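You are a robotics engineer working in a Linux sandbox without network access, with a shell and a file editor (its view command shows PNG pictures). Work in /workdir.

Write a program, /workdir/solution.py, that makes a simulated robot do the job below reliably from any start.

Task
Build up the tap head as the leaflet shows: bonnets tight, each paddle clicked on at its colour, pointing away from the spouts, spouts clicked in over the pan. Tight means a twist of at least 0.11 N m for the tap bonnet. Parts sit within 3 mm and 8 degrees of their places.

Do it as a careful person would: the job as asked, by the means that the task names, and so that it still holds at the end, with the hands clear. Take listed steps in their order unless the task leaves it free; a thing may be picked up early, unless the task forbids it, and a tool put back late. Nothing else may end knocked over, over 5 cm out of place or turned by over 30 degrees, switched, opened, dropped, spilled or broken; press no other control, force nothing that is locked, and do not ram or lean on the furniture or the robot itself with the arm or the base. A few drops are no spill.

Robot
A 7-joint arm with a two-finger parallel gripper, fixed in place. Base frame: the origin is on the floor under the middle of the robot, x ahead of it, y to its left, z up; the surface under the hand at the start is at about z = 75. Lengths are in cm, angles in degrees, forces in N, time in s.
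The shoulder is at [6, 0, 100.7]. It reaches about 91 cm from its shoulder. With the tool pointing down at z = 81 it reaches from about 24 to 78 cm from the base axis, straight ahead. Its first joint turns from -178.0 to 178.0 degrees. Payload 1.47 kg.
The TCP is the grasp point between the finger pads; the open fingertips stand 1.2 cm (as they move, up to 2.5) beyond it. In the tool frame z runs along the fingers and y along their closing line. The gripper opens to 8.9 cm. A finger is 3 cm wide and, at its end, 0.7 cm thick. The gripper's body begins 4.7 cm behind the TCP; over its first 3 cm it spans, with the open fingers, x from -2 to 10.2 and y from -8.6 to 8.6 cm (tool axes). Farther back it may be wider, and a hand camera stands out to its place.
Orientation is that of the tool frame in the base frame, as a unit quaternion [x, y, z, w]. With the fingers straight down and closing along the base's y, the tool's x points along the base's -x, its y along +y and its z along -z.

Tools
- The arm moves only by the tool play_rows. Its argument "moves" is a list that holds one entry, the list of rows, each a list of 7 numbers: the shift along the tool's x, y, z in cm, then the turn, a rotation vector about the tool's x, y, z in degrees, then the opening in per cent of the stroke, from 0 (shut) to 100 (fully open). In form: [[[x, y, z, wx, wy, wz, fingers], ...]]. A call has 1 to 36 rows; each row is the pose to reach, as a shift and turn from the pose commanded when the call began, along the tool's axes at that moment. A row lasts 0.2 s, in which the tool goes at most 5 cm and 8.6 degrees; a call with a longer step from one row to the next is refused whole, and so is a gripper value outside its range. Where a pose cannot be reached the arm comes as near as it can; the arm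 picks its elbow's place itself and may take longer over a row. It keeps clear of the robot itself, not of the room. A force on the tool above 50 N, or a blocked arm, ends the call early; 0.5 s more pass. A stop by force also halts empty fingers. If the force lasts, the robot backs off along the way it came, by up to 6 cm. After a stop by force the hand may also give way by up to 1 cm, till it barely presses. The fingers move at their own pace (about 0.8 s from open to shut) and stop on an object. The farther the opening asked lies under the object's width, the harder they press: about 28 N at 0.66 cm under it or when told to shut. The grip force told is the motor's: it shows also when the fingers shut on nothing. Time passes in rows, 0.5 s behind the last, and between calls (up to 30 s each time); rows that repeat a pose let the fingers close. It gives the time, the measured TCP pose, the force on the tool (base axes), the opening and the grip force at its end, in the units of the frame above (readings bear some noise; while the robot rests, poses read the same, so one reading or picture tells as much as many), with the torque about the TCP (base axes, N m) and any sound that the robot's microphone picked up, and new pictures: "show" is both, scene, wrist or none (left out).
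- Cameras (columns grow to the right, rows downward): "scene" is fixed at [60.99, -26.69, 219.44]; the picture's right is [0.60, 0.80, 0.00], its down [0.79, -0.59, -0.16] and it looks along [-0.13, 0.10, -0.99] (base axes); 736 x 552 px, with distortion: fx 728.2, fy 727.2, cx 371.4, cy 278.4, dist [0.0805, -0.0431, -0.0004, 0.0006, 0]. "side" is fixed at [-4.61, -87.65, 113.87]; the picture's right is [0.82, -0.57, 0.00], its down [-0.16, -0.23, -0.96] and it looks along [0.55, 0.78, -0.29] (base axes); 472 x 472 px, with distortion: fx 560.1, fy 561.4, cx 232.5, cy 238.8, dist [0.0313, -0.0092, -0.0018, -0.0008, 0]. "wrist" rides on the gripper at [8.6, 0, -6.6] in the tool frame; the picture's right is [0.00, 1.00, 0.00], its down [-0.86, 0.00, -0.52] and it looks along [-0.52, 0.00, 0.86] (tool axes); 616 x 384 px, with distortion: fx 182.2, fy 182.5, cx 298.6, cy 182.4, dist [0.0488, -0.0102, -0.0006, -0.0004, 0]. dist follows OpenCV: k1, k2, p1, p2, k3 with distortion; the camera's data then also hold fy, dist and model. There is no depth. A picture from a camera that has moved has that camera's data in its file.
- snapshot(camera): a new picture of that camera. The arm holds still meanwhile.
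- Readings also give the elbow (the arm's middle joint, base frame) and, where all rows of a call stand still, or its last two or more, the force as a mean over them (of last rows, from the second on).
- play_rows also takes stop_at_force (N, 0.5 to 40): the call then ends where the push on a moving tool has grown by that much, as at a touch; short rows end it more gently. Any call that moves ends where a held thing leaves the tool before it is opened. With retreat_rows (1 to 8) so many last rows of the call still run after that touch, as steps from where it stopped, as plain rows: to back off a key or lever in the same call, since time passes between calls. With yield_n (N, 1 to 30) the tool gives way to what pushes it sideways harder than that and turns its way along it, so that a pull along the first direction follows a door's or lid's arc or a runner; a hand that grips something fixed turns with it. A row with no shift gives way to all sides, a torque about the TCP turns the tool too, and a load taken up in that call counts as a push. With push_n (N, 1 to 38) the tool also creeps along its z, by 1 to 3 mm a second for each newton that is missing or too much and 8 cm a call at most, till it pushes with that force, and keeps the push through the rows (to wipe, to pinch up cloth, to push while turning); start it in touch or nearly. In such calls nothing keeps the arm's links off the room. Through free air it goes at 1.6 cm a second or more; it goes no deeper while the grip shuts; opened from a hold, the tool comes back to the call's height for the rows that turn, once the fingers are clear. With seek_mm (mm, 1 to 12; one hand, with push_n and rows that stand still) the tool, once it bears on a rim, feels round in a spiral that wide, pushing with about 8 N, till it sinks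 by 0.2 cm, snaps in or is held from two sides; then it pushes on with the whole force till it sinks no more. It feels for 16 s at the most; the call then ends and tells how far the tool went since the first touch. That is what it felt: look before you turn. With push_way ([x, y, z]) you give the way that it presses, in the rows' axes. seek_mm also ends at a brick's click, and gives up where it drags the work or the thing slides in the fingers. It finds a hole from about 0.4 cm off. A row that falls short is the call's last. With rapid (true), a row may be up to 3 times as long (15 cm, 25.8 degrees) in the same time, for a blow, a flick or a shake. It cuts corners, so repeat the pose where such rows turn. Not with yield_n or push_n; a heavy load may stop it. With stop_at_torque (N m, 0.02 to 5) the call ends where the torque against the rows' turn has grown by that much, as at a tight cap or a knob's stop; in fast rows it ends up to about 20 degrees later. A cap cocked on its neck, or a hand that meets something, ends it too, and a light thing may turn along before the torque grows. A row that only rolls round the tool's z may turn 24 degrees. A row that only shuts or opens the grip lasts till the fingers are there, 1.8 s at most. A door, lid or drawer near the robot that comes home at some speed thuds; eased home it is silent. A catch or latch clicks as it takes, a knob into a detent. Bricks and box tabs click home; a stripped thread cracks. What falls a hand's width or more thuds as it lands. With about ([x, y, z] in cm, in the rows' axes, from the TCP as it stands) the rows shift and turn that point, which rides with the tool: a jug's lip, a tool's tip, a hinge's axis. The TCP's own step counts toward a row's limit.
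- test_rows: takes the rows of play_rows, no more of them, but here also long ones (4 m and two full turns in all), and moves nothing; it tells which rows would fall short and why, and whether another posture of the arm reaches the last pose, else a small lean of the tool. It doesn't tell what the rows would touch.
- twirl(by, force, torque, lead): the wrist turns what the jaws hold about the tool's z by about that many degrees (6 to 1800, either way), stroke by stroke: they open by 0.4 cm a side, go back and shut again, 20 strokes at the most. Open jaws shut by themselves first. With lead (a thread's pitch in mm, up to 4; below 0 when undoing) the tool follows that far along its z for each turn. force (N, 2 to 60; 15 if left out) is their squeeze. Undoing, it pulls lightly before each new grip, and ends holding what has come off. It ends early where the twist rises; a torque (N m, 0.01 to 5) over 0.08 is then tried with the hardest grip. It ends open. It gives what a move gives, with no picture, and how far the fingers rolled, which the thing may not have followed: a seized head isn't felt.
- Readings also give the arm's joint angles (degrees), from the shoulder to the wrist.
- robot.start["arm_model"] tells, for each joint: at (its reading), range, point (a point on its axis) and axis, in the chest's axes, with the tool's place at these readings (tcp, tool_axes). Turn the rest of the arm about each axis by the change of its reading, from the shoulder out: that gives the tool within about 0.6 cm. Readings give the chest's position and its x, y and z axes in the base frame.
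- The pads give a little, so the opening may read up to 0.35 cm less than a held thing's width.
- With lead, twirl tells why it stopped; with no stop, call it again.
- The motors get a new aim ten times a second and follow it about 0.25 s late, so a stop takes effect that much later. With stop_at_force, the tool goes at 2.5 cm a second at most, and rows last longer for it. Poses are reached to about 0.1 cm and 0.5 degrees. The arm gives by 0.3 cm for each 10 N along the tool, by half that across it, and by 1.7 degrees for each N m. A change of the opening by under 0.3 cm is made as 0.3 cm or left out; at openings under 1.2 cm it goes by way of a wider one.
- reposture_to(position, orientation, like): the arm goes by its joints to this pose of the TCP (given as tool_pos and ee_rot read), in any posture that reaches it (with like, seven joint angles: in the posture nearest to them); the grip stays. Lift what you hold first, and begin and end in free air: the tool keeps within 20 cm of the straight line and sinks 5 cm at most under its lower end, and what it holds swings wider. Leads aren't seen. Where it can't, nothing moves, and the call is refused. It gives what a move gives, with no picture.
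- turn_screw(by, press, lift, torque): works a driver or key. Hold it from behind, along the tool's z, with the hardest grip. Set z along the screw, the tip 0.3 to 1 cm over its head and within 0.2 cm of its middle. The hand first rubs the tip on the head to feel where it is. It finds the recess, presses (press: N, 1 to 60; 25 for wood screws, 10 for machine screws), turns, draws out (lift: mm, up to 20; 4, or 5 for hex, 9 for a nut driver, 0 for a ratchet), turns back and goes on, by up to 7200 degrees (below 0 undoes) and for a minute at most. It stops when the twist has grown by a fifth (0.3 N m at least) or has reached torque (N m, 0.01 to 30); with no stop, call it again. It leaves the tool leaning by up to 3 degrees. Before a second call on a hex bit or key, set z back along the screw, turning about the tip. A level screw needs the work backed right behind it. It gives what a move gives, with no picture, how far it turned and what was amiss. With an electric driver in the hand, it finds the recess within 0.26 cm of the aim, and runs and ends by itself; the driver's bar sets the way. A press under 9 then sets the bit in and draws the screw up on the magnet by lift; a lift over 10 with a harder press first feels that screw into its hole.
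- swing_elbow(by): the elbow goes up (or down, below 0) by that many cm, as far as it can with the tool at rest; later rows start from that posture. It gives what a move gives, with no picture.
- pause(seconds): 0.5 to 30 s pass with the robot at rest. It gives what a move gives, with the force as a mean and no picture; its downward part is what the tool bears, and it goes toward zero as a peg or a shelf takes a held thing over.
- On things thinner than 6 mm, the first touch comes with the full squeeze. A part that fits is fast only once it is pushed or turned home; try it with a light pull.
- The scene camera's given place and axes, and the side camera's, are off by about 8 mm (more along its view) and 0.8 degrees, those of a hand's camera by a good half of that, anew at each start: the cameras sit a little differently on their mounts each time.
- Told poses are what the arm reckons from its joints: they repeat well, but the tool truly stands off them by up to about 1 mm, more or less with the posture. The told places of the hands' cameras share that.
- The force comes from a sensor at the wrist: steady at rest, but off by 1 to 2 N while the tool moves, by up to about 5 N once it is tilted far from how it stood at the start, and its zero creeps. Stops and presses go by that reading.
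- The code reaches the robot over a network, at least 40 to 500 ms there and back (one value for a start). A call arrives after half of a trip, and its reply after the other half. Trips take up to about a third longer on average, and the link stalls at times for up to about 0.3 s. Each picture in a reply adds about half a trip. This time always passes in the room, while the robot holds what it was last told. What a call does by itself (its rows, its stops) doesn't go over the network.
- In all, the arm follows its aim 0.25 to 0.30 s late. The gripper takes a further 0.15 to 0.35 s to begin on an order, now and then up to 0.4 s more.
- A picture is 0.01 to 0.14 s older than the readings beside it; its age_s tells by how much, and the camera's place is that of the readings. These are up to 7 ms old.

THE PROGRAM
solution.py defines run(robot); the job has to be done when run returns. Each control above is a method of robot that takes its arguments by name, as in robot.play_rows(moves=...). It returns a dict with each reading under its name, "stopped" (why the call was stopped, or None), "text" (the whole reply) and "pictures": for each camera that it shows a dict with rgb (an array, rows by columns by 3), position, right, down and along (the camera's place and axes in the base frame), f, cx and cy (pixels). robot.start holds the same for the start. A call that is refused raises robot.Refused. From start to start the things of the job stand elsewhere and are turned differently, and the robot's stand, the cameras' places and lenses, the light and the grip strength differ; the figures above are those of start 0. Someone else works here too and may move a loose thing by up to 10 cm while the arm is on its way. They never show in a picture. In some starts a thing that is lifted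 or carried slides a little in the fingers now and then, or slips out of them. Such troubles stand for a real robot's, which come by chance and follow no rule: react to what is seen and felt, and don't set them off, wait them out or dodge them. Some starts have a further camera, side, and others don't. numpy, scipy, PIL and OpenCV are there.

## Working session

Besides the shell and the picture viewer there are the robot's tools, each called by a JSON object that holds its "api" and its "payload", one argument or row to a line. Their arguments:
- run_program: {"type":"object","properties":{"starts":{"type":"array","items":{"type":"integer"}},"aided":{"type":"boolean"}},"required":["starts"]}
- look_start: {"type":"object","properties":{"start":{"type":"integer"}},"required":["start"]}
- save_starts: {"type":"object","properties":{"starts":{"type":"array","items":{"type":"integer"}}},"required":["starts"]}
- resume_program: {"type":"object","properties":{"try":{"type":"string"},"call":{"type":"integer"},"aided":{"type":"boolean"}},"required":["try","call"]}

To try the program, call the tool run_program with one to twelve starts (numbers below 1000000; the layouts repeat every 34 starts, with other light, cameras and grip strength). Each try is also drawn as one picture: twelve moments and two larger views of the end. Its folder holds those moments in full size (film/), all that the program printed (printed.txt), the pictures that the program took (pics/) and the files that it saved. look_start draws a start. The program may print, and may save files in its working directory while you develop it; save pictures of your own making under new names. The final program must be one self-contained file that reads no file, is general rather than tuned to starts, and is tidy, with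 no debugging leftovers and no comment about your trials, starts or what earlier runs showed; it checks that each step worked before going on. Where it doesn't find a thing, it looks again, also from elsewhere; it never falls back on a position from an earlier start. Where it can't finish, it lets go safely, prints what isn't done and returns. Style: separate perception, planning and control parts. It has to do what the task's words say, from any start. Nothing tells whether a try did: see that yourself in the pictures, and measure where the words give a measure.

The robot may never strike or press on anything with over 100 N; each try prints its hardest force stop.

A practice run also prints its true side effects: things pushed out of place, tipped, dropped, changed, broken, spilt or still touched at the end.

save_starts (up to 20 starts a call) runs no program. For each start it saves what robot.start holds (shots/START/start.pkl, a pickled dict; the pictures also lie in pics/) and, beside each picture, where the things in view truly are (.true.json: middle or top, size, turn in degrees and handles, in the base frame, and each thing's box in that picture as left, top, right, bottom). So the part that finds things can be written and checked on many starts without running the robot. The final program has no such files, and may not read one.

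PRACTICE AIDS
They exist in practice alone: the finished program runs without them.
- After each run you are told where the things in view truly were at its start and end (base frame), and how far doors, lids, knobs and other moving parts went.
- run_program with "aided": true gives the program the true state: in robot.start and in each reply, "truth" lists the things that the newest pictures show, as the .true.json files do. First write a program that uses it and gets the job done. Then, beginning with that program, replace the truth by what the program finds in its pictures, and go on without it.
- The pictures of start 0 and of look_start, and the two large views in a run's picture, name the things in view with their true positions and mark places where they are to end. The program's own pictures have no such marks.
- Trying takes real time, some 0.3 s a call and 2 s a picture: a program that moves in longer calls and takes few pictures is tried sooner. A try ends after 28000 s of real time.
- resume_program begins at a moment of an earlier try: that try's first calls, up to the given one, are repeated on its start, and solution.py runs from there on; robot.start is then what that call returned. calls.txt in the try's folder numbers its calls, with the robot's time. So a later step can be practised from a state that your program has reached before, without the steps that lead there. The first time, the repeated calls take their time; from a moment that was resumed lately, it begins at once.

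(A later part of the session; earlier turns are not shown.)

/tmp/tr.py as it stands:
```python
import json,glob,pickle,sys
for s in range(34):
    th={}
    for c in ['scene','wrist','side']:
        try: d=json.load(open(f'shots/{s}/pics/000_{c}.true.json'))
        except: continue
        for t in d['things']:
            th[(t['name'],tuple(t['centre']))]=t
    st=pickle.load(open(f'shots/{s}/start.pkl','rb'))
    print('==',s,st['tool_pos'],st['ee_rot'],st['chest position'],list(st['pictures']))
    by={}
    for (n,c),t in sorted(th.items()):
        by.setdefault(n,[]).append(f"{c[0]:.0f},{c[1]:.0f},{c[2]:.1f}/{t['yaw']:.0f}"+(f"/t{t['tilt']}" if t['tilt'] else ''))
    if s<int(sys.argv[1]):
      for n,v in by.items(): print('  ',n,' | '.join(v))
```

View /workdir/v/m0.png

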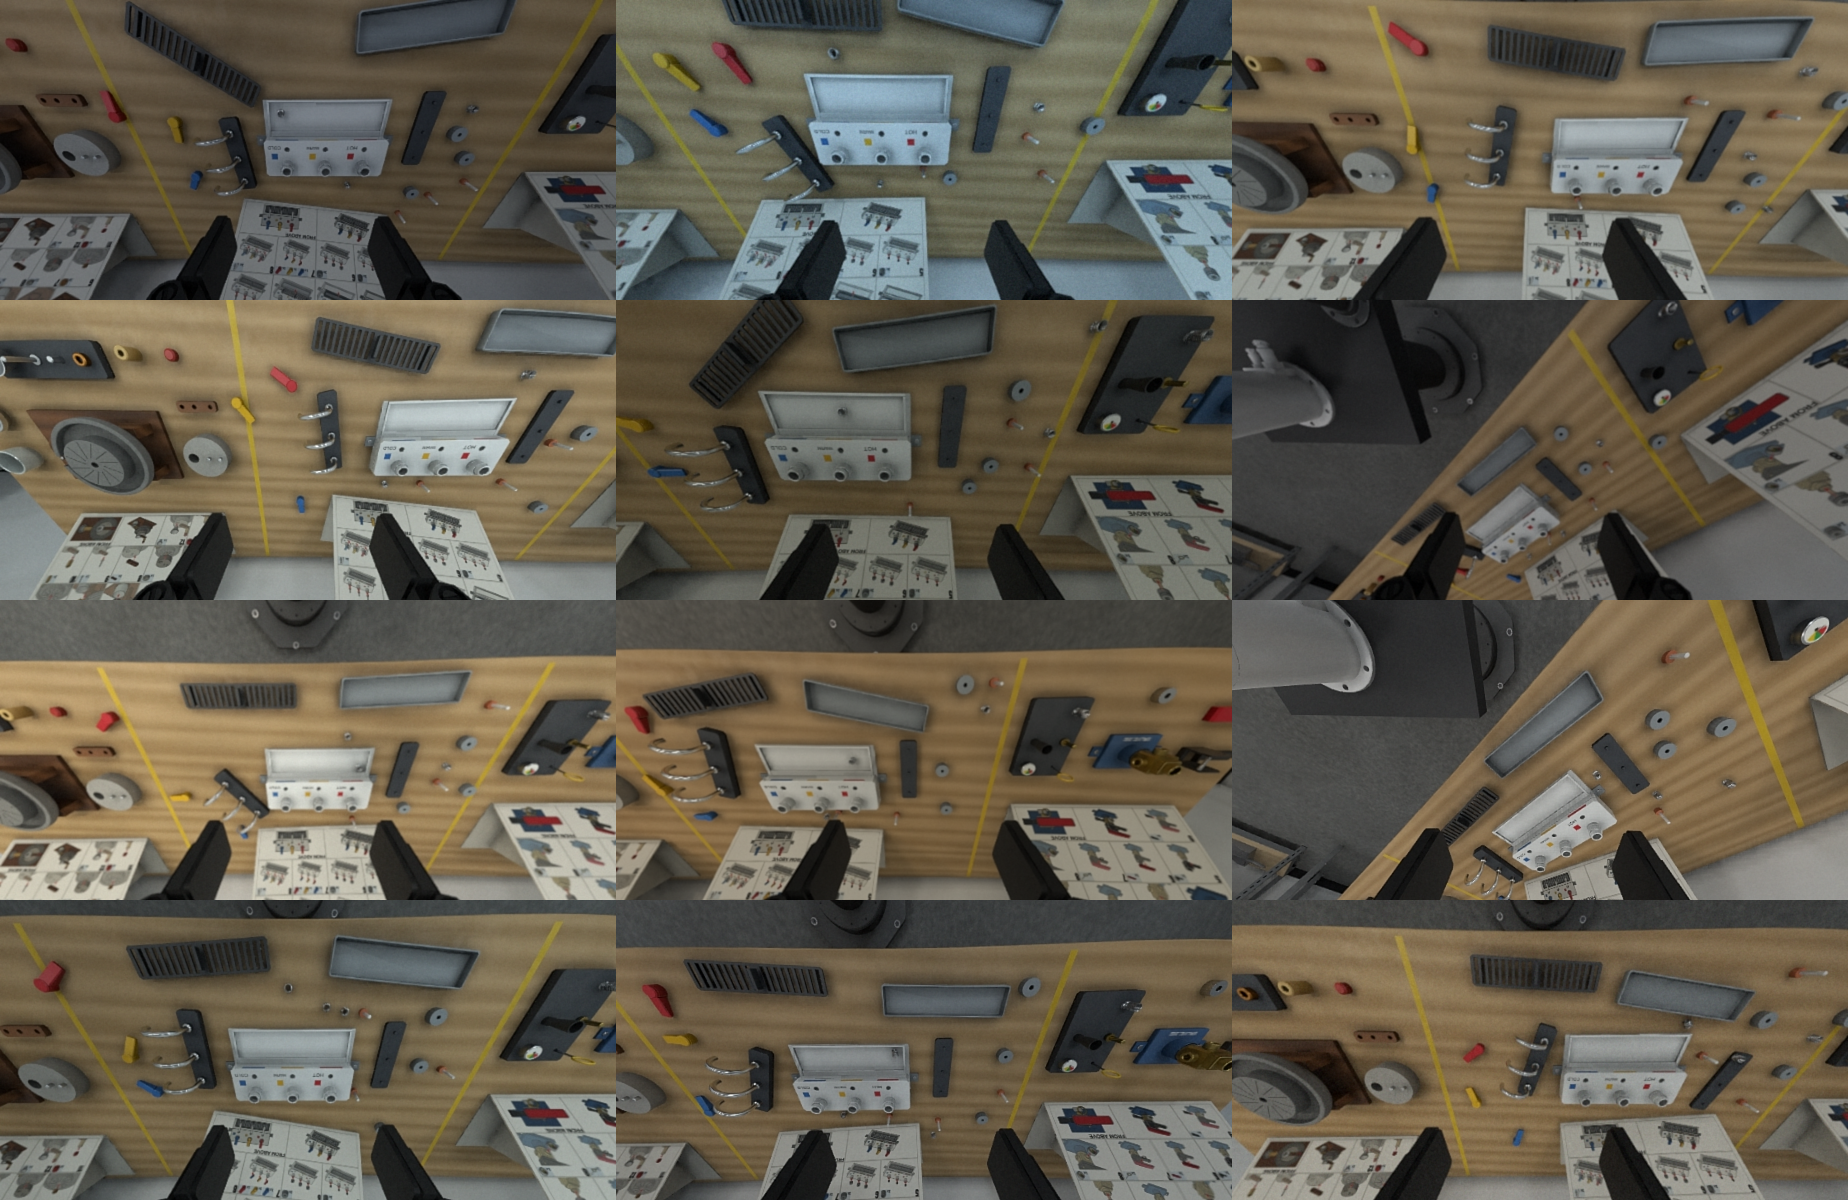

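View /workdir/v/m1.png

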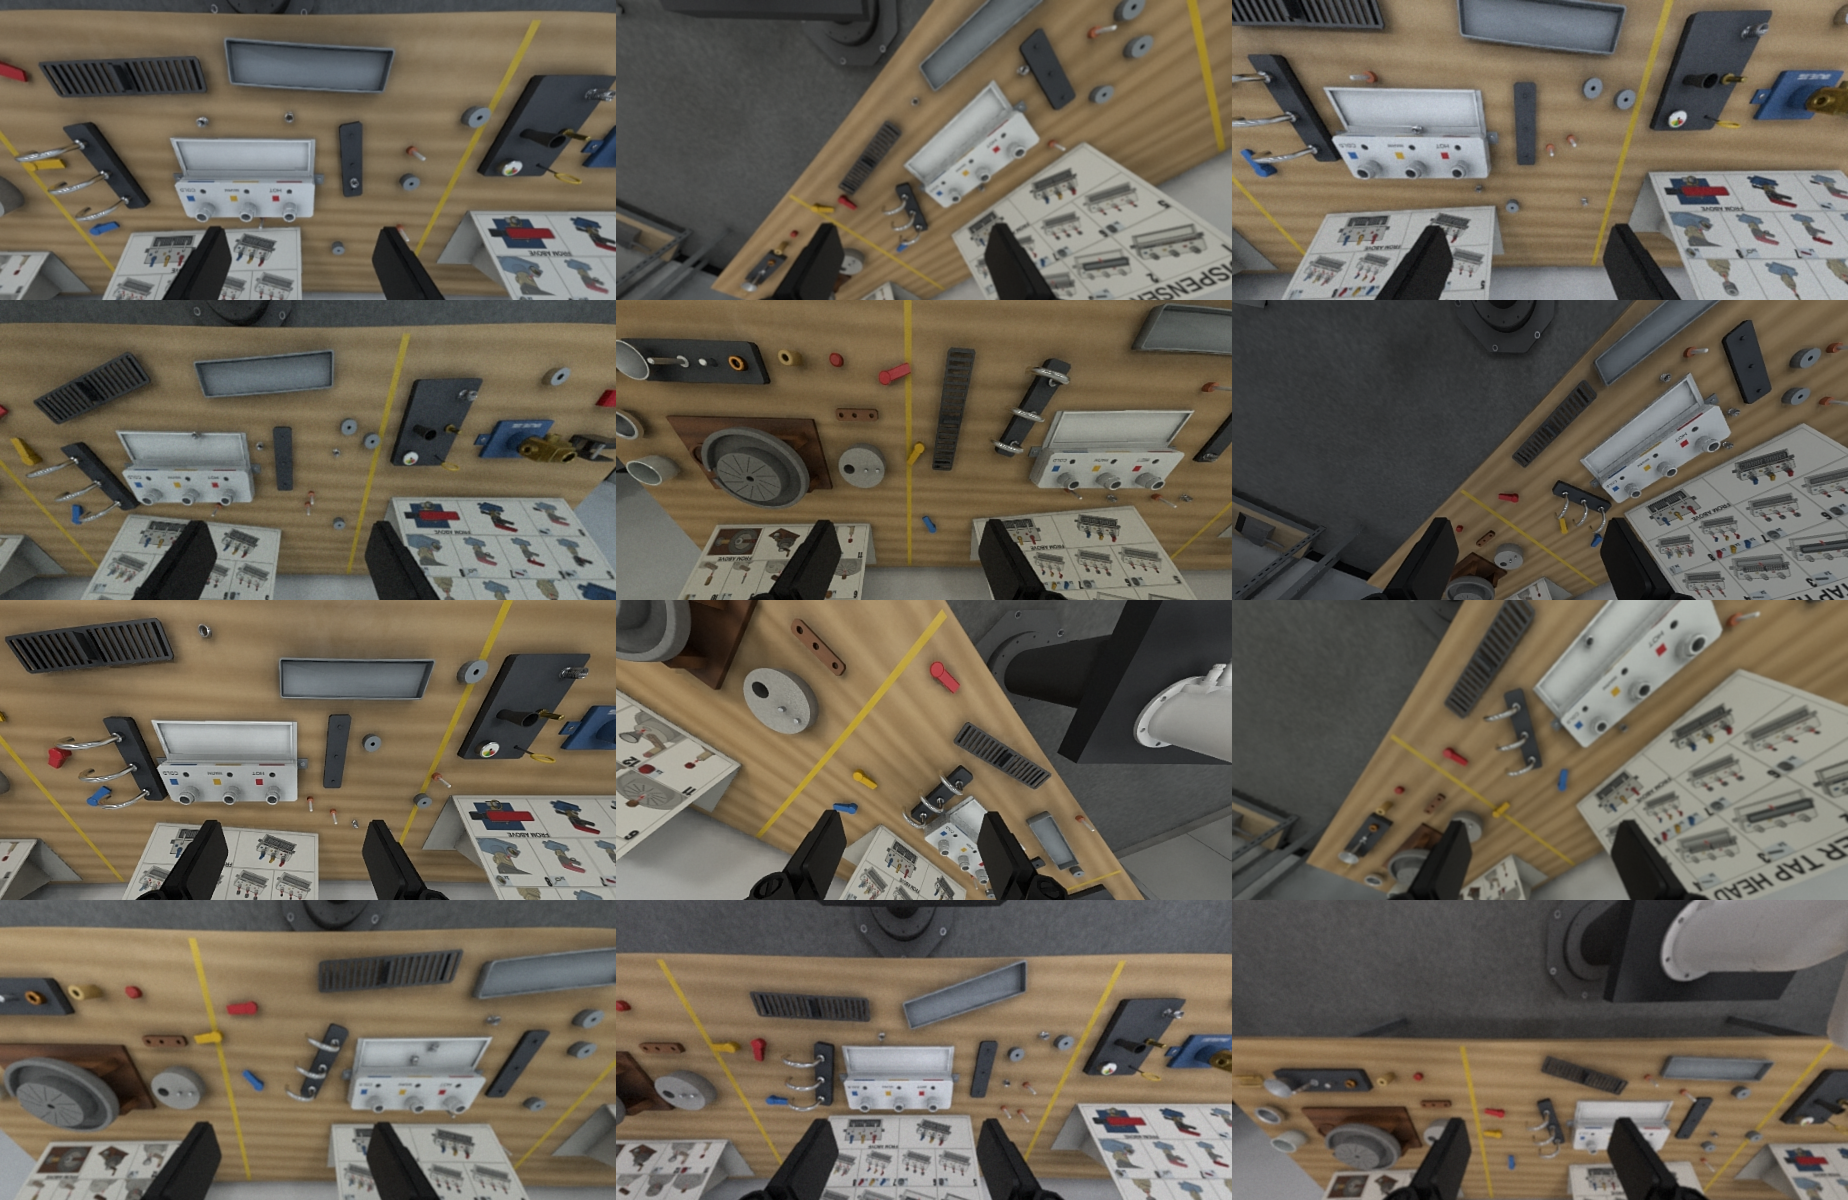

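View /workdir/v/m2.png

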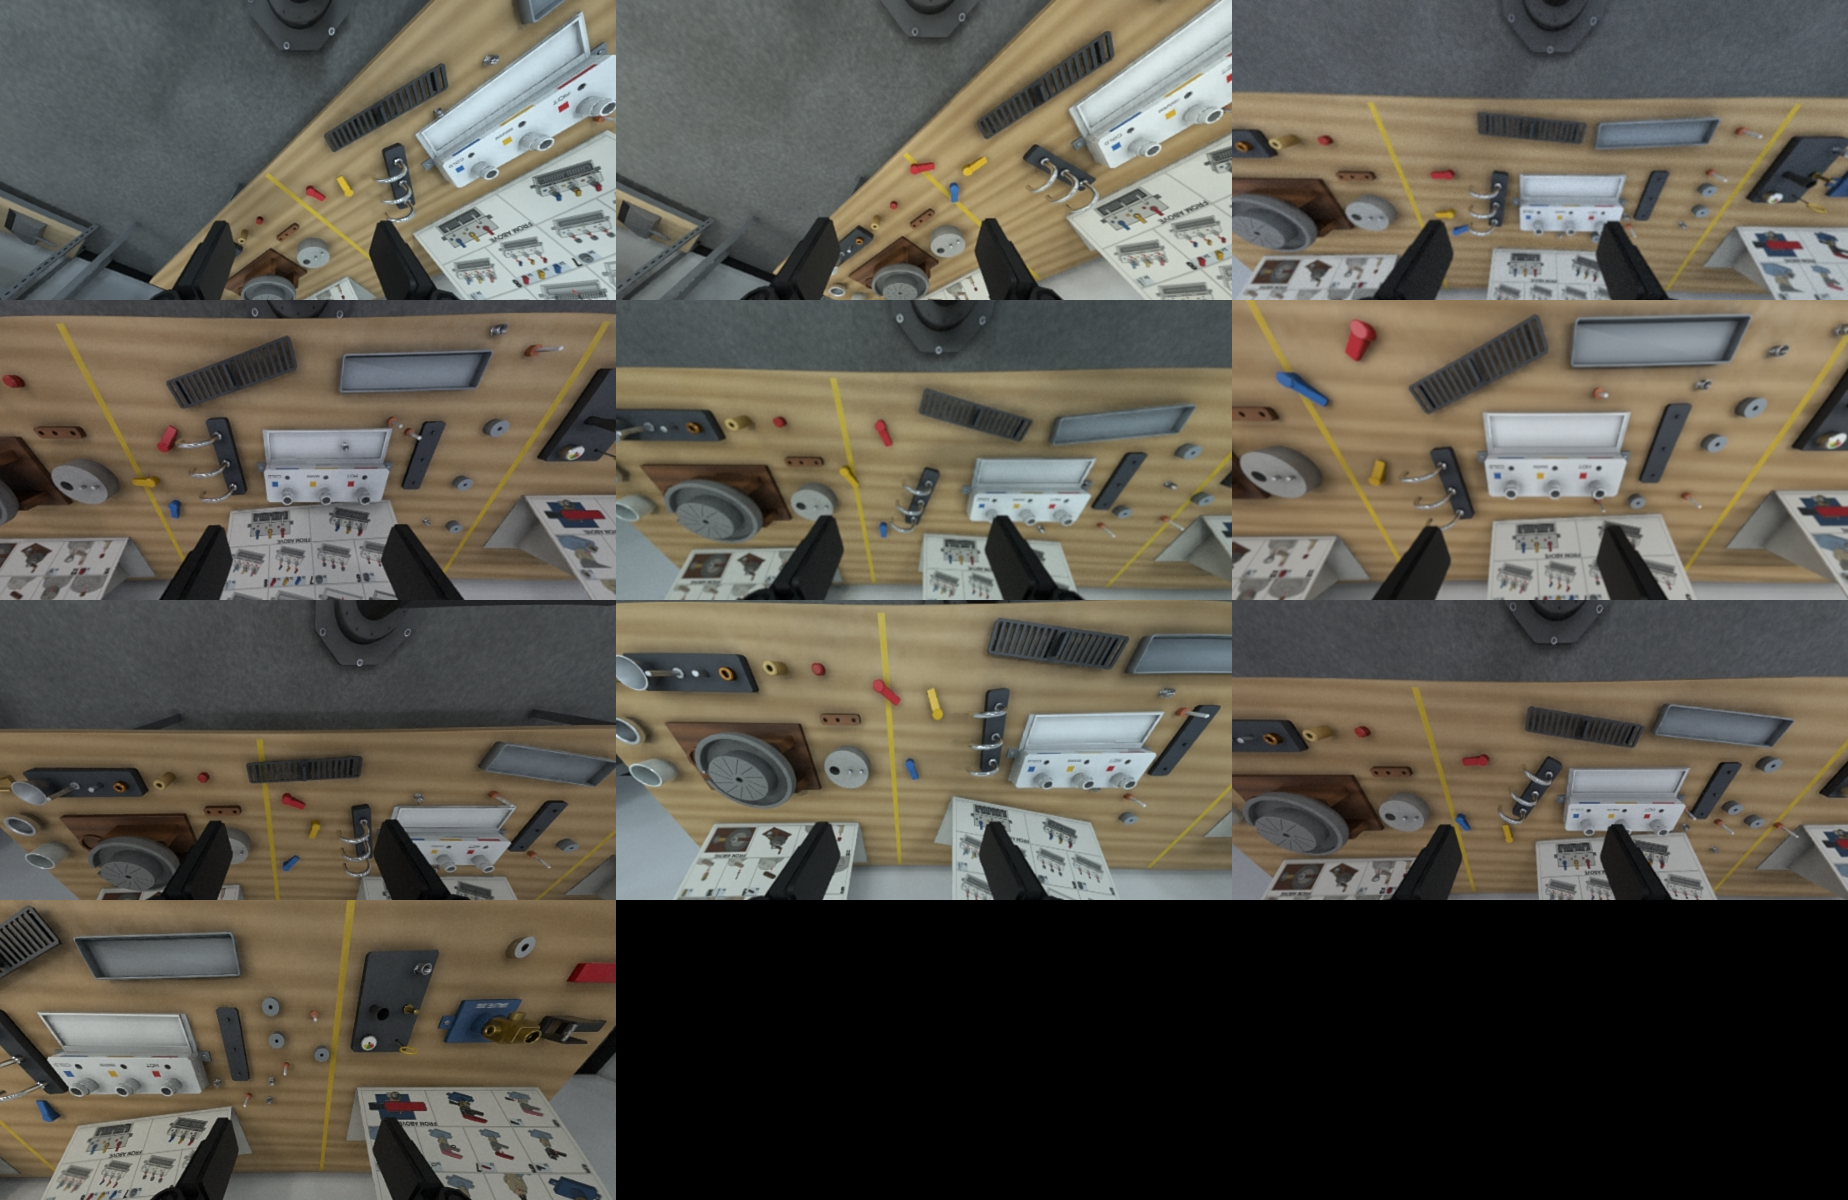

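```bash
cd /workdir; python3 /tmp/tr.py 34 | sed -n '81,400p' | grep -v paddle | cut -c1-120 | grep -E "==|spring|plunger|bonnet|spout" | tr -s ' ' | awk '/==/{printf "\n%s %s:",$1,$2;next}{gsub(/\/-?[0-9]+/,"");printf "%s",$0}'
```

```text
== 8: spout 56,16,79.3/t3 | 61,20,79.3/t3 tap bonnet 16,54,75.9 | 18,65,75.9 | 22,57,75.9 tap plunger -3,53,77.3 | 7,52,77.3 | 38,62,77.3 tap spring 28,46,75.7 | 30,73,75.7 | 33,60,75.7
== 9: spout 41,-22,79.3/t3 | 47,-23,79.3/t3 tap bonnet 40,30,75.9 | 50,30,75.9 | 70,26,75.9 tap plunger 39,15,77.3 | 52,36,77.3 | 58,16,77.3 tap spring 34,0,75.7 | 38,8,75.7 | 38,12,75.7
== 10: spout 45,-12,79.3/t3 | 50,-15,79.3/t3 tap bonnet 31,48,75.9 | 45,46,75.9 | 64,45,75.9 tap plunger 56,48,77.3 | 63,18,77.3 | 65,32,77.3 tap spring 44,21,76.3/t90 | 62,6,75.7 | 71,31,75.7
== 11: spout 42,-5,79.3/t3 | 48,-7,79.3/t3 tap bonnet 39,58,75.9 | 39,42,75.9 | 51,54,75.9 tap plunger 31,43,77.3 | 47,34,77.3 | 60,50,77.3 tap spring 40,27,75.7/t90 | 43,55,75.7 | 47,41,76.7
== 12: spout 43,-24,79.3/t3 | 49,-23,79.3/t3 tap bonnet 38,46,75.9 | 51,40,75.9 | 72,27,75.9 tap plunger 44,38,77.3 | 61,8,77.3 | 64,41,77.3 tap spring 38,15,75.7 | 39,-1,75.7 | 51,28,76.7
== 13: spout 55,25,79.3/t3 | 61,27,79.3/t3 tap bonnet 17,67,75.9 | 22,72,75.9 | 30,69,75.9 tap plunger 12,63,77.3 | 20,63,77.3 | 40,64,77.3 tap spring 25,52,75.7 | 30,31,75.7 | 52,49,75.7
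== 14: spout 36,-26,79.3/t3 | 42,-26,79.3/t3 tap bonnet 37,29,75.9 | 38,36,75.9 | 63,14,75.9 tap plunger 35,-9,77.3 | 46,27,77.3 | 48,23,77.3 tap spring 44,-3,76.9 | 58,6,75.7 | 62,32,75.7
== 15: spout 48,-25,79.3/t3 | 54,-23,79.3/t3 tap bonnet 40,36,75.9 | 43,42,75.9 | 68,38,75.9 tap plunger 58,29,77.3 | 62,29,77.3 | 62,4,77.3 tap spring 42,5,76.9 | 45,17,75.7 | 46,35,75.7
== 16: spout 36,-5,79.3/t3 | 42,-6,79.3/t3 tap bonnet 34,54,75.9 | 46,52,75.9 | 51,58,75.9 tap plunger 38,29,77.3 | 61,13,77.3 | 63,36,77.3 tap spring 52,39,76.7 | 63,44,75.7 | 64,25,75.7
== 17: spout 61,20,79.3/t3 | 63,25,79.3/t3 tap bonnet 13,61,75.9 | 28,63,75.9 | 34,66,75.9 tap plunger 26,68,77.3 | 27,42,77.3 | 36,74,77.3 tap spring 31,39,75.7 | 38,56,75.7 | 45,59,75.7
== 18: spout 44,-21,79.3/t3 | 50,-21,79.3/t3 tap bonnet 34,42,75.9 | 46,29,75.9 | 60,44,75.9 tap plunger 54,45,77.3 | 60,18,77.3 | 64,24,77.3 tap spring 29,1,75.7 | 68,30,75.7 | 70,39,75.7
== 19: spout 18,-41,79.3/t3 | 23,-45,79.3/t3 tap bonnet 53,2,75.9 | 67,-21,75.9 | 76,-15,75.9 tap plunger 31,-6,77.3 | 57,-29,77.3 | 59,-25,77.3 tap spring 40,-26,76.3/t90 | 49,-16,75.7 | 64,-16,75.7
== 20: spout 39,25,79.3/t3 | 45,27,79.3/t3 tap bonnet -10,65,75.9 | 11,70,75.9 | 22,77,75.9 tap plunger -1,59,77.3 | 17,69,77.3 | 25,65,77.3 tap spring -6,71,75.7 | 28,41,76.3 | 43,52,75.7
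== 21: spout 41,-10,79.3/t3 | 47,-13,79.3/t3 tap bonnet 38,40,75.9 | 45,43,75.9 | 58,43,75.9 tap plunger 38,48,77.3 | 60,22,77.3 | 73,42,77.3 tap spring 39,23,75.7 | 44,13,76.3/t90 | 46,10,76.3/t90
== 22: spout 43,-20,79.3/t3 | 49,-21,79.3/t3 tap bonnet 41,39,75.9 | 44,29,75.9 | 70,29,75.9 tap plunger 53,35,77.3 | 61,31,77.3 | 62,36,77.3 tap spring 39,-3,75.7 | 40,34,75.7 | 52,29,75.7
== 23: spout 45,-29,79.3/t3 | 51,-27,79.3/t3 tap bonnet 39,25,75.9 | 55,38,75.9 | 60,27,75.9 tap plunger 34,-0,77.3 | 39,11,77.3 | 67,29,77.3 tap spring 54,26,75.7 | 64,5,75.7 | 65,13,75.7
== 24: spout 48,19,79.3/t3 | 54,21,79.3/t3 tap bonnet 3,63,75.9 | 15,59,75.9 | 27,68,75.9 tap plunger 9,72,77.3 | 22,61,77.3 | 39,59,77.3 tap spring 29,32,75.7 | 35,57,75.7 | 38,27,75.7/t90
== 25: spout 55,21,79.3/t3 | 58,26,79.3/t3 tap bonnet 10,56,75.9 | 22,69,75.9 | 36,77,75.9 tap plunger 13,50,77.3 | 18,62,77.3 | 42,53,77.3 tap spring 23,50,75.7 | 35,62,76.7 | 40,60,75.7
== 26: spout 54,-21,79.3/t3 | 60,-22,79.3/t3 tap bonnet 56,36,75.9 | 63,37,75.9 | 74,11,75.9 tap plunger 41,35,77.3 | 51,34,77.3 | 69,20,77.3 tap spring 65,18,75.7 | 68,35,75.7 | 73,-0,75.7
== 27: spout 43,-19,79.3/t3 | 49,-19,79.3/t3 tap bonnet 42,40,75.9 | 55,39,75.9 | 69,43,75.9 tap plunger 30,39,77.3 | 40,19,77.3 | 43,23,77.3 tap spring 27,32,75.7 | 45,10,76.3 | 68,35,75.7
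== 28: spout 52,-12,79.3/t3 | 57,-13,79.3/t3 tap bonnet 45,47,75.9 | 58,60,75.9 | 62,43,75.9 tap plunger 65,56,77.3 | 67,14,77.3 | 68,41,77.3 tap spring 54,30,75.7/t90 | 54,50,75.7 | 69,25,75.7
== 29: spout 52,-19,79.3/t3 | 58,-19,79.3/t3 tap bonnet 41,39,75.9 | 48,36,75.9 | 62,26,75.9 tap plunger 39,13,77.3 | 60,37,77.3 | 62,17,77.3 tap spring 31,47,75.7 | 34,39,75.7 | 38,30,75.7
== 30: spout 55,-18,79.3/t3 | 61,-16,79.3/t3 tap bonnet 43,38,75.9 | 50,46,75.9 | 64,39,75.9 tap plunger 49,13,77.3 | 68,33,77.3 | 75,4,77.3 tap spring 38,40,75.7 | 49,-3,75.7 | 74,10,75.7
== 31: spout 35,-13,79.3/t3 | 41,-12,79.3/t3 tap bonnet 33,44,75.9 | 41,51,75.9 | 65,33,75.9 tap plunger 37,28,77.3 | 40,44,77.3 | 58,30,77.3 tap spring 21,28,75.7 | 33,22,75.7 | 55,20,75.7
== 32: spout 51,-10,79.3/t3 | 56,-13,79.3/t3 tap bonnet 51,40,75.9 | 63,39,75.9 | 67,47,75.9 tap plunger 63,28,77.3 | 68,38,77.3 | 69,54,77.3 tap spring 69,25,75.7 | 70,31,75.7 | 79,43,75.7
== 33: spout 45,-29,79.3/t3 | 51,-28,79.3/t3 tap bonnet 40,26,75.9 | 47,27,75.9 | 50,36,75.9 tap plunger 42,34,77.3 | 53,28,77.3 | 61,19,77.3 tap spring 57,25,75.7 | 57,12,75.7 | 62,24,75.7
```

```bash
cd /workdir; mkdir -p dev; cat > dev/base.py <<'E'
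import numpy as np, pickle, time
from scipy.spatial.transform import Rotation as Rot
DOWN=np.diag([-1.,1.,-1.])
def Rz(a): return Rot.from_euler('z',a,degrees=True).as_matrix()
def Ry(a): return Rot.from_euler('y',a,degrees=True).as_matrix()
def Rx(a): return Rot.from_euler('x',a,degrees=True).as_matrix()
def toolR(yaw,pitch=0,roll=0): return Rz(yaw)@DOWN@Ry(pitch)@Rx(roll)
class Arm:
    def __init__(s,robot):
        s.r=robot; s.last=robot.start; s.sync(); s.grip=100.; s.log=[]
    def sync(s):
        s.p=np.array(s.last['tool_pos'],float); s.R=Rot.from_quat(s.last['ee_rot']).as_matrix()
    def go(s,p=None,R=None,grip=None,step=4.5,hold=0,**kw):
        p=s.p if p is None else np.array(p,float); R=s.R if R is None else R
        if grip is not None: s.grip=grip
        d=s.R.T@(p-s.p); w=Rot.from_matrix(s.R.T@R).as_rotvec(degrees=True)
        n=int(max(1,np.ceil(np.linalg.norm(d)/step),np.ceil(np.linalg.norm(w)/8.)))
        rows=[[*map(float,d*k/n),*map(float,w*k/n),float(s.grip)] for k in range(1,n+1)]
        rows+=[rows[-1]]*hold
        s.last=s.r.play_rows(moves=[rows],**kw)
        s.p,s.R=p,R
        if s.last['stopped']: print('STOP',s.last['stopped']); s.sync()
        return s.last
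    def snap(s,cam='wrist',tag=''):
        r=s.r.snapshot(camera=cam)
        s.log.append(dict(tag=tag,pic=r['pictures'][cam],read={k:v for k,v in s.last.items() if k!='pictures'},snap={k:v for k,v in r.items() if k!='pictures'}))
        return r
    def save(s): pickle.dump(s.log,open('log.pkl','wb'))
E
cat dev/base.py > solution.py; cat >> solution.py <<'E'
def run(robot):
    a=Arm(robot)
    print(robot.start.get('truth')[:2])
    t=time.time()
    r=a.go([50,-5,105],toolR(0)); print(r['text']); print(r.keys()); print(time.time()-t)
    t=time.time()
    r=a.snap(); print(r['text']); print(r.keys()); print(time.time()-t)
    for p,R in [([58,-2,100],toolR(0,-20)),([63,-8,97],toolR(0,-20)),([63,3,97],toolR(0,-20)),([61,-8,91],toolR(0,-15)),([61,3,91],toolR(0,-15)),([61,-2,100],toolR(0)),([52,-3,92],toolR(0)),([54,-3,86],toolR(0))]:
        r=a.go(p,R,hold=1); print(p,r['tool_pos'],r['ee_rot'],r['joint angles'],r['clock']); a.snap()
    a.save()
E
```

```text
(no output)
```

{"api": "run_program", "payload": {
  "starts": [0],
  "aided": true
}}

```text
start 0: the program ran to its end; ended at 20 s after 18 calls; force stops 0; side effects: none; picture: runs/003_start0/film.png
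truly, at the start (base frame, cm): drip pan middle [30.6, 12.1, 76.0], turned -85.0 degrees; drip grille middle [35.7, -28.3, 76.6], turned -120.0 degrees; tap plunger middle [65.9, 25.1, 77.3], turned -10.0 degrees; tap spring middle [62.6, 3.1, 75.7], turned -145.0 degrees; tap plunger middle [61.6, 32.5, 77.3], turned -111.0 degrees; tap spring middle [44.2, 26.0, 75.7], turned 5.0 degrees; tap plunger middle [72.4, 19.0, 77.3], turned -155.0 degrees; tap spring middle [44.4, -13.7, 76.3], turned 55.0 degrees; tap bonnet middle [49.1, 25.0, 75.9], turned -164.0 degrees; red tap paddle middle [43.8, -48.5, 76.0], turned 95.0 degrees; spout middle [48.9, -27.9, 79.3], turned 7.0 degrees; tap bonnet middle [55.0, 29.3, 75.9], turned 49.0 degrees; yellow tap paddle middle [48.4, -37.1, 76.0], turned -102.0 degrees; spout middle [54.8, -27.2, 79.3], turned 7.0 degrees; tap bonnet middle [64.9, 20.2, 75.9], turned -166.0 degrees; blue tap paddle middle [61.5, -37.0, 76.0], turned -120.0 degrees
truly, at the end (base frame, cm): drip pan middle [30.6, 12.1, 76.0], turned -85.0 degrees; drip grille middle [35.7, -28.3, 76.6], turned -120.0 degrees; tap plunger middle [65.9, 25.1, 77.3], turned -10.0 degrees; tap spring middle [62.6, 3.1, 75.7], turned -145.0 degrees; tap plunger middle [61.6, 32.5, 77.3], turned -111.0 degrees; tap spring middle [44.2, 26.0, 75.7], turned 5.0 degrees; tap plunger middle [72.4, 19.0, 77.3], turned -155.0 degrees; tap spring middle [44.4, -13.7, 76.3], turned 55.0 degrees; tap bonnet middle [49.1, 25.0, 75.9], turned -164.0 degrees; red tap paddle middle [43.8, -48.5, 76.0], turned 95.0 degrees; spout middle [48.9, -27.9, 79.3], turned 7.0 degrees; tap bonnet middle [55.0, 29.3, 75.9], turned 49.0 degrees; yellow tap paddle middle [48.4, -37.1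, 76.0], turned -102.0 degrees; spout middle [54.8, -27.2, 79.3], turned 7.0 degrees; tap bonnet middle [64.9, 20.2, 75.9], turned -166.0 degrees; blue tap paddle middle [61.5, -37.0, 76.0], turned -120.0 degrees
[{'name': 'drip pan', 'centre': [30.6, 12.1, 76.0], 'size': [24.0, 5.6, 2.0], 'yaw': -85.0, 'tilt': 0, 'foot_top_z': [75.0, 77.0]}, {'name': 'drip grille', 'centre': [35.7, -28.3, 76.6], 'size': [23.1, 4.7, 3.2], 'yaw': -120.0, 'tilt': 0, 'foot_top_z': [75.0, 78.2]}]
clock: 1.2
tool_pos: [50.06, -4.95, 104.98]
ee_rot: [0.002, 1.0, 0.001, -0.001]
ft_force: [0.0, 0.2, 0.1]
moment: [-0.03, -0.02, 0.0]
opening: 8.87
grip_force: 0.2
joint angles: [-43.4, -8.5, 34.3, 110.9, 5.0, 76.4, 169.6]
elbow: [8.0, 2.2, 130.31]
joints allow a turn about the tool's z of: [50.0, -340.0]
chest position: [0.01, -0.01, 100.69]
chest axes: [[1.0, 0.0, -0.0001], [0.0, 1.0, 0.0], [0.0001, 0.0, 1.0]]
dict_keys(['stopped', 'text', 'clock', 'tool_pos', 'ee_rot', 'ft_force', 'moment', 'opening', 'grip_force', 'joint angles', 'elbow', "joints allow a turn about the tool's z of", 'chest position', 'chest axes', 'truth', 'pictures'])
0.2536277770996094
taken
dict_keys(['stopped', 'text', 'taken', 'truth', 'pictures'])
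0.5507378578186035
[58, -2, 100] [57.97, -2.01, 100.06] [0.0, 0.985, 0.002, 0.173] [-40.5, -6.2, 36.9, 123.6, 7.6, 41.6, 172.1] 3.5
[63, -8, 97] [63.01, -8.06, 96.95] [0.001, 0.985, 0.0, 0.175] [-41.8, 8.6, 34.3, 114.7, -3.1, 38.3, 173.5] 5.7
[63, 3, 97] [63.0, 2.94, 97.03] [0.001, 0.985, -0.001, 0.175] [54.8, 10.1, -53.6, 115.9, 11.3, 38.4, 175.5] 8.2
[61, -8, 91] [60.97, -8.04, 90.96] [-0.001, 0.991, 0.002, 0.13] [39.0, 16.2, -50.4, 117.9, 24.1, 38.8, 154.0] 10.5
[61, 3, 91] [60.98, 2.99, 91.0] [0.001, 0.991, 0.0, 0.131] [51.8, 14.6, -50.3, 119.7, 17.0, 36.8, 171.5] 12.9
[61, -2, 100] [61.04, -1.99, 99.99] [0.0, 1.0, 0.0, -0.001] [40.1, 21.3, -50.8, 92.5, 17.0, 74.4, 166.5] 15.2
[52, -3, 92] [52.01, -2.96, 91.95] [0.0, 1.0, 0.0, -0.001] [50.2, 2.5, -54.4, 123.4, 2.5, 55.2, 174.4] 17.6
[54, -3, 86] [53.99, -3.05, 86.0] [0.0, 1.0, -0.001, -0.001] [46.9, 16.5, -52.5, 122.8, 17.4, 48.5, 163.8] 19.7
```

```bash
cd /workdir; ls -R runs/003_start0 | head -60; cat runs/003_start0/calls.txt | head -5; python3 -c "
import pickle
from PIL import Image
L=pickle.load(open('runs/003_start0/log.pkl','rb'))
import numpy as np
ims=[Image.fromarray(l['pic']['rgb']) for l in L]
M=Image.new('RGB',(616*3,384*3))
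for i,im in enumerate(ims): M.paste(im,((i%3)*616,(i//3)*384))
M.save('v/a.png')
"
```

```text
runs/003_start0:
calls.txt
film
film.png
log.pkl
pics
printed.txt
solution.py

runs/003_start0/film:
00_0s.png
01_0s.png
02_6s.png
03_6s.png
04_6s.png
05_11s.png
06_11s.png
07_18s.png
08_18s.png
09_18s.png
10_20s.png
11_20s.png

runs/003_start0/pics:
000_scene.json
000_scene.png
000_side.json
000_side.png
000_wrist.json
000_wrist.png
002_wrist.json
002_wrist.png
004_wrist.json
004_wrist.png
007_wrist.json
007_wrist.png
009_wrist.json
009_wrist.png
011_wrist.json
011_wrist.png
014_wrist.json
014_wrist.png
016_wrist.json
016_wrist.png
019_wrist.json
019_wrist.png
021_wrist.json
021_wrist.png
1 1.2 s play_rows
2 1.6 s snapshot
3 3.5 s play_rows
4 3.9 s snapshot
5 5.7 s play_rows
```

View /workdir/v/a.png

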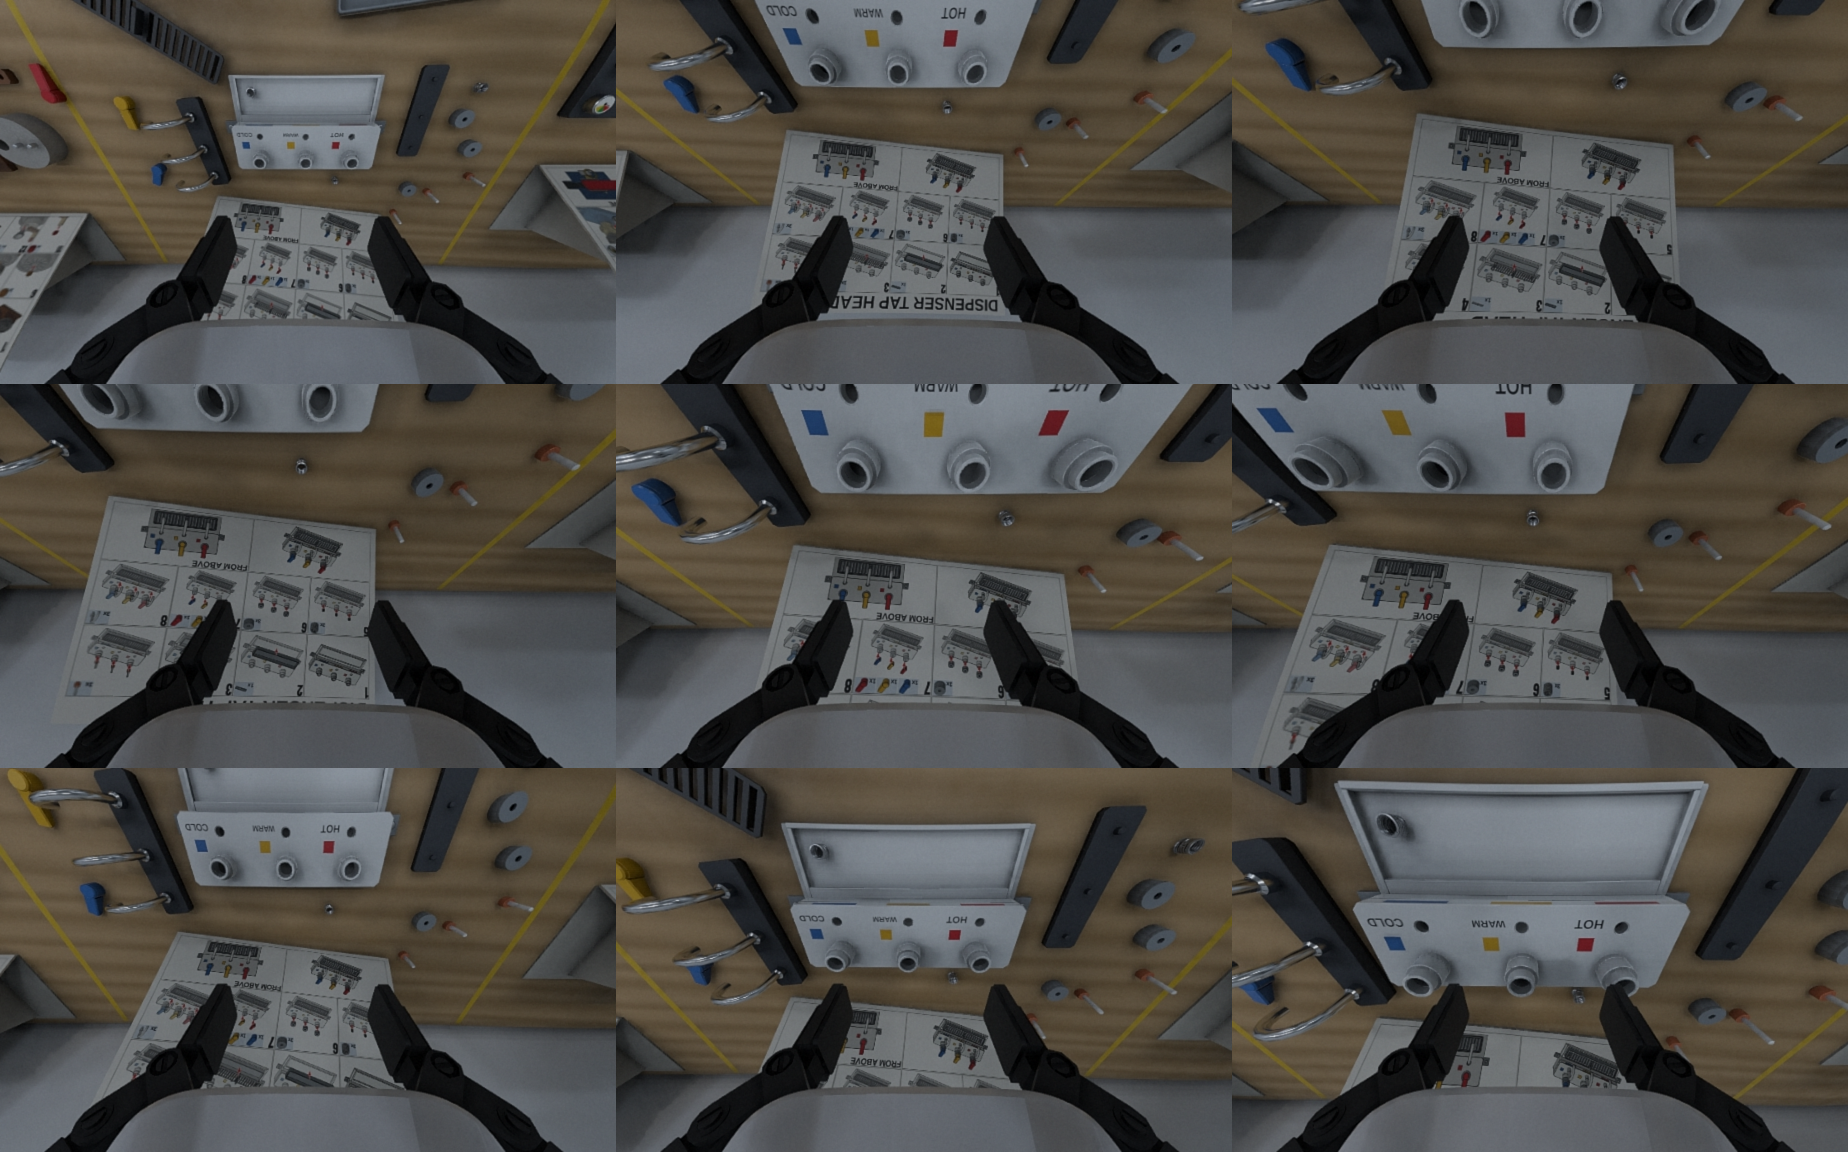

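```bash
cd /workdir; cat > dev/cam.py <<'E'
import numpy as np, cv2, pickle
class Cam:
    def __init__(s,p):
        s.C=np.array(p['position'],float); R=np.array([p['right'],p['down'],p['along']],float)
        u,_,v=np.linalg.svd(R); s.R=u@v
        s.K=np.array([[p['f'],0,p['cx']],[0,p['fy'],p['cy']],[0,0,1.]]); s.d=np.array(p['dist'],float); s.rgb=p.get('rgb')
    def proj(s,X):
        X=np.asarray(X,float); q=(X-s.C)@s.R.T
        x,y=q[...,0]/q[...,2],q[...,1]/q[...,2]; r2=x*x+y*y; k1,k2,p1,p2,k3=s.d
        g=1+r2*(k1+r2*(k2+r2*k3))
        return np.stack([s.K[0,0]*(x*g+2*p1*x*y+p2*(r2+2*x*x))+s.K[0,2], s.K[1,1]*(y*g+p1*(r2+2*y*y)+2*p2*x*y)+s.K[1,2]],-1)
    def ray(s,uv):
        uv=np.asarray(uv,float); n=cv2.undistortPointsIter(uv.reshape(-1,1,2),s.K,s.d,None,None,(3,50,1e-9)).reshape(-1,2)
        d=np.c_[n,np.ones(len(n))]@s.R; d/=np.linalg.norm(d,axis=1,keepdims=True); return d.reshape(uv.shape[:-1]+(3,))
    def atz(s,uv,z):
        d=s.ray(uv); return s.C+d*((z-s.C[2])/d[...,2:3])
def tri(cams,uvs):
    A=np.zeros((3,3));b=np.zeros(3)
    for c,u in zip(cams,uvs):
        d=c.ray(u);P=np.eye(3)-np.outer(d,d);A+=P;b+=P@c.C
    return np.linalg.solve(A,b)
E
python3 -c "
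import sys; sys.path.insert(0,'dev')
from cam import *
s=pickle.load(open('shots/0/start.pkl','rb'))
a=Cam(s['pictures']['scene']);b=Cam(s['pictures']['side'])
def sd(x,y): return (30+x/3.3,100+y/3.3)
for u,v in [((397,413),sd(1105,645)),((581,312),sd(725,445)),((449,505),sd(1362,137)),((678,376),sd(905,73))]: print(tri([a,b],[u,v]))
def sc(x,y): return (200+x/3,90+y/3)
for u,v in [(sc(640,697),sd(780,512)),(sc(745,622),sd(686,472)),(sc(850,540),sd(606,438))]: print(tri([a,b],[u,v]))
for s in range(34):
    p=pickle.load(open(f'shots/{s}/start.pkl','rb'))
    w=p['pictures']['wrist']; c=p['pictures']['scene']
    from scipy.spatial.transform import Rotation as Rot
    R=Rot.from_quat(p['ee_rot']).as_matrix()
    if s%3==0: print(s,np.round(R.T@(w['position']-np.array(p['tool_pos'])),2),np.round(R.T@w['along'],3),w['f'],w['cx'],w['cy'],w['dist'][:2],'|',c['position'],c['f'],c['rgb'].shape)
"
```

```text
[ 66.83328247 -25.12372229  75.9364371 ]
[72.68189683 15.97926451 76.31025999]
[ 81.56777012 -27.44083005 101.92693702]
[ 87.29709611  13.89935567 102.16935907]
[ 54.99233625 -12.31106775  82.22919679]
[55.01074867 -3.93146112 82.37028831]
[54.93298118  4.56858636 82.45900965]
0 [ 8.66  0.06 -6.62] [-0.517 -0.001  0.856] 182.2 298.6 182.4 [ 0.0488 -0.0102] | [ 60.99 -26.69 219.44] 728.2 (552, 736, 3)
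3 [ 8.61 -0.03 -6.64] [-0.516 -0.001  0.856] 182.2 298.6 182.4 [ 0.0488 -0.0102] | [ 13.45  49.18 213.33] 728.2 (552, 736, 3)
6 [ 8.69  0.02 -6.65] [-0.518 -0.     0.856] 182.2 298.6 182.4 [ 0.0488 -0.0102] | [ 11.04  19.99 220.86] 728.2 (552, 736, 3)
9 [ 8.65 -0.05 -6.68] [-0.517 -0.     0.856] 182.2 298.6 182.4 [ 0.0488 -0.0102] | [  2.82  -8.37 214.77] 728.2 (552, 736, 3)
12 [ 8.68 -0.05 -6.64] [-0.516  0.002  0.856] 182.2 298.6 182.4 [ 0.0488 -0.0102] | [ 56.51  40.67 181.32] 457.8 (552, 736, 3)
15 [ 8.6   0.01 -6.64] [-0.516 -0.001  0.856] 182.2 298.6 182.4 [ 0.0488 -0.0102] | [  7.93   6.74 221.38] 728.2 (552, 736, 3)
18 [ 8.68  0.04 -6.65] [-0.518  0.001  0.856] 182.2 298.6 182.4 [ 0.0488 -0.0102] | [ 21.57  21.93 188.02] 506.2 (552, 736, 3)
21 [ 8.6  -0.04 -6.62] [-0.518  0.001  0.855] 182.2 298.6 182.4 [ 0.0488 -0.0102] | [ 20.97  37.13 182.19] 631.4 (552, 736, 3)
24 [ 8.66 -0.03 -6.61] [-0.517  0.001  0.856] 182.2 298.6 182.4 [ 0.0488 -0.0102] | [  5.75  21.47 186.52] 580.8 (552, 736, 3)
27 [ 8.62  0.03 -6.61] [-0.518 -0.002  0.856] 182.2 298.6 182.4 [ 0.0488 -0.0102] | [ 48.98  11.59 192.34] 466.6 (552, 736, 3)
30 [ 8.56 -0.01 -6.64] [-0.518  0.     0.856] 182.2 298.6 182.4 [ 0.0488 -0.0102] | [  7.1   24.19 216.49] 728.2 (552, 736, 3)
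33 [ 8.61  0.   -6.63] [-0.517 -0.     0.856] 182.2 298.6 182.4 [ 0.0488 -0.0102] | [  8.69 -27.42 217.31] 728.2 (552, 736, 3)
```

```bash
cd /workdir; cat dev/base.py > solution.py; cat >> solution.py <<'E'
def run(robot):
    a=Arm(robot)
    h=np.array([.99,-.14,0]); l=np.array([.14,.99,0]); z=np.array([0,0,1.]); u=.5*h+.866*z; n=-.866*h+.5*z
    o=np.array([69.3,-4.6,75])
    a.go([55,0,105],toolR(0,-20))
    for s,lat in [(21,[-13,-4,5,14]),(13,[14,5,-4,-13]),(6,[-9,9])]:
        for y in lat:
            R=toolR(0,-22)
            C=o+u*s+l*y+n*(14.5 if s>10 else 17)
            p=C-R@np.array([8.6,0,-6.6])
            r=a.go(p,R,hold=1); print(p.round(1),r['tool_pos'],r['joint angles']); a.snap()
    a.save()
E
```

```text
(no output)
```

{"api": "run_program", "payload": {
  "starts": [0]
}}

```text
start 0: the program ran to its end; ended at 24 s after 21 calls; force stops 0; side effects: none; picture: runs/004_start0/film.png
truly, at the start (base frame, cm): drip pan middle [30.6, 12.1, 76.0], turned -85.0 degrees; drip grille middle [35.7, -28.3, 76.6], turned -120.0 degrees; tap plunger middle [65.9, 25.1, 77.3], turned -10.0 degrees; tap spring middle [62.6, 3.1, 75.7], turned -145.0 degrees; tap plunger middle [61.6, 32.5, 77.3], turned -111.0 degrees; tap spring middle [44.2, 26.0, 75.7], turned 5.0 degrees; tap plunger middle [72.4, 19.0, 77.3], turned -155.0 degrees; tap spring middle [44.4, -13.7, 76.3], turned 55.0 degrees; tap bonnet middle [49.1, 25.0, 75.9], turned -164.0 degrees; red tap paddle middle [43.8, -48.5, 76.0], turned 95.0 degrees; spout middle [48.9, -27.9, 79.3], turned 7.0 degrees; tap bonnet middle [55.0, 29.3, 75.9], turned 49.0 degrees; yellow tap paddle middle [48.4, -37.1, 76.0], turned -102.0 degrees; spout middle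 [54.8, -27.2, 79.3], turned 7.0 degrees; tap bonnet middle [64.9, 20.2, 75.9], turned -166.0 degrees; blue tap paddle middle [61.5, -37.0, 76.0], turned -120.0 degrees
truly, at the end (base frame, cm): drip pan middle [30.6, 12.1, 76.0], turned -85.0 degrees; drip grille middle [35.7, -28.3, 76.6], turned -120.0 degrees; tap plunger middle [65.9, 25.1, 77.3], turned -10.0 degrees; tap spring middle [62.6, 3.1, 75.7], turned -145.0 degrees; tap plunger middle [61.6, 32.5, 77.3], turned -111.0 degrees; tap spring middle [44.2, 26.0, 75.7], turned 5.0 degrees; tap plunger middle [72.4, 19.0, 77.3], turned -155.0 degrees; tap spring middle [44.4, -13.7, 76.3], turned 55.0 degrees; tap bonnet middle [49.1, 25.0, 75.9], turned -164.0 degrees; red tap paddle middle [43.8, -48.5, 76.0], turned 95.0 degrees; spout middle [48.9, -27.9, 79.3], turned 7.0 degrees; tap bonnet middle [55.0, 29.3, 75.9], turned 49.0 degrees; yellow tap paddle middle [48.4, -37.1, 76.0], turned -102.0 degrees; spout middle [54.8, -27.2, 79.3], turned 7.0 degrees; tap bonnet middle [64.9, 20.2, 75.9], turned -166.0 degrees; blue tap paddle middle [61.5, -37.0, 76.0], turned -120.0 degrees
[ 75.9 -17.2  97.5] [75.9, -17.23, 97.57] [-34.5, 37.7, 28.1, 74.3, -15.0, 50.2, 172.5]
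[77.1 -8.3 97.5] [77.16, -8.35, 97.62] [-15.5, 34.0, 11.3, 76.5, -4.8, 48.2, 175.4]
[78.4  0.6 97.5] [78.44, 0.72, 97.55] [9.6, 36.1, -13.1, 73.5, 10.0, 49.3, 175.5]
[79.7  9.5 97.5] [79.69, 9.57, 97.57] [29.8, 45.8, -37.0, 64.3, 28.0, 55.7, 175.4]
[75.7 10.1 90.6] [75.7, 10.07, 90.58] [36.9, 40.6, -36.8, 85.6, 29.2, 40.7, 172.7]
[74.4  1.2 90.6] [74.45, 1.15, 90.59] [30.3, 36.2, -36.2, 91.9, 31.5, 38.5, 162.3]
[73.2 -7.7 90.6] [73.22, -7.77, 90.67] [21.7, 34.3, -35.1, 93.8, 34.2, 38.9, 151.8]
[ 71.9 -16.6  90.6] [71.96, -16.67, 90.61] [11.8, 35.0, -33.9, 91.8, 37.3, 41.3, 141.8]
[ 66.9 -11.9  85.8] [66.85, -11.82, 85.78] [19.1, 28.3, -32.7, 110.2, 39.6, 28.3, 140.2]
[69.4  6.  85.8] [69.4, 5.97, 85.78] [39.2, 32.3, -36.2, 106.9, 32.3, 27.3, 164.7]
```

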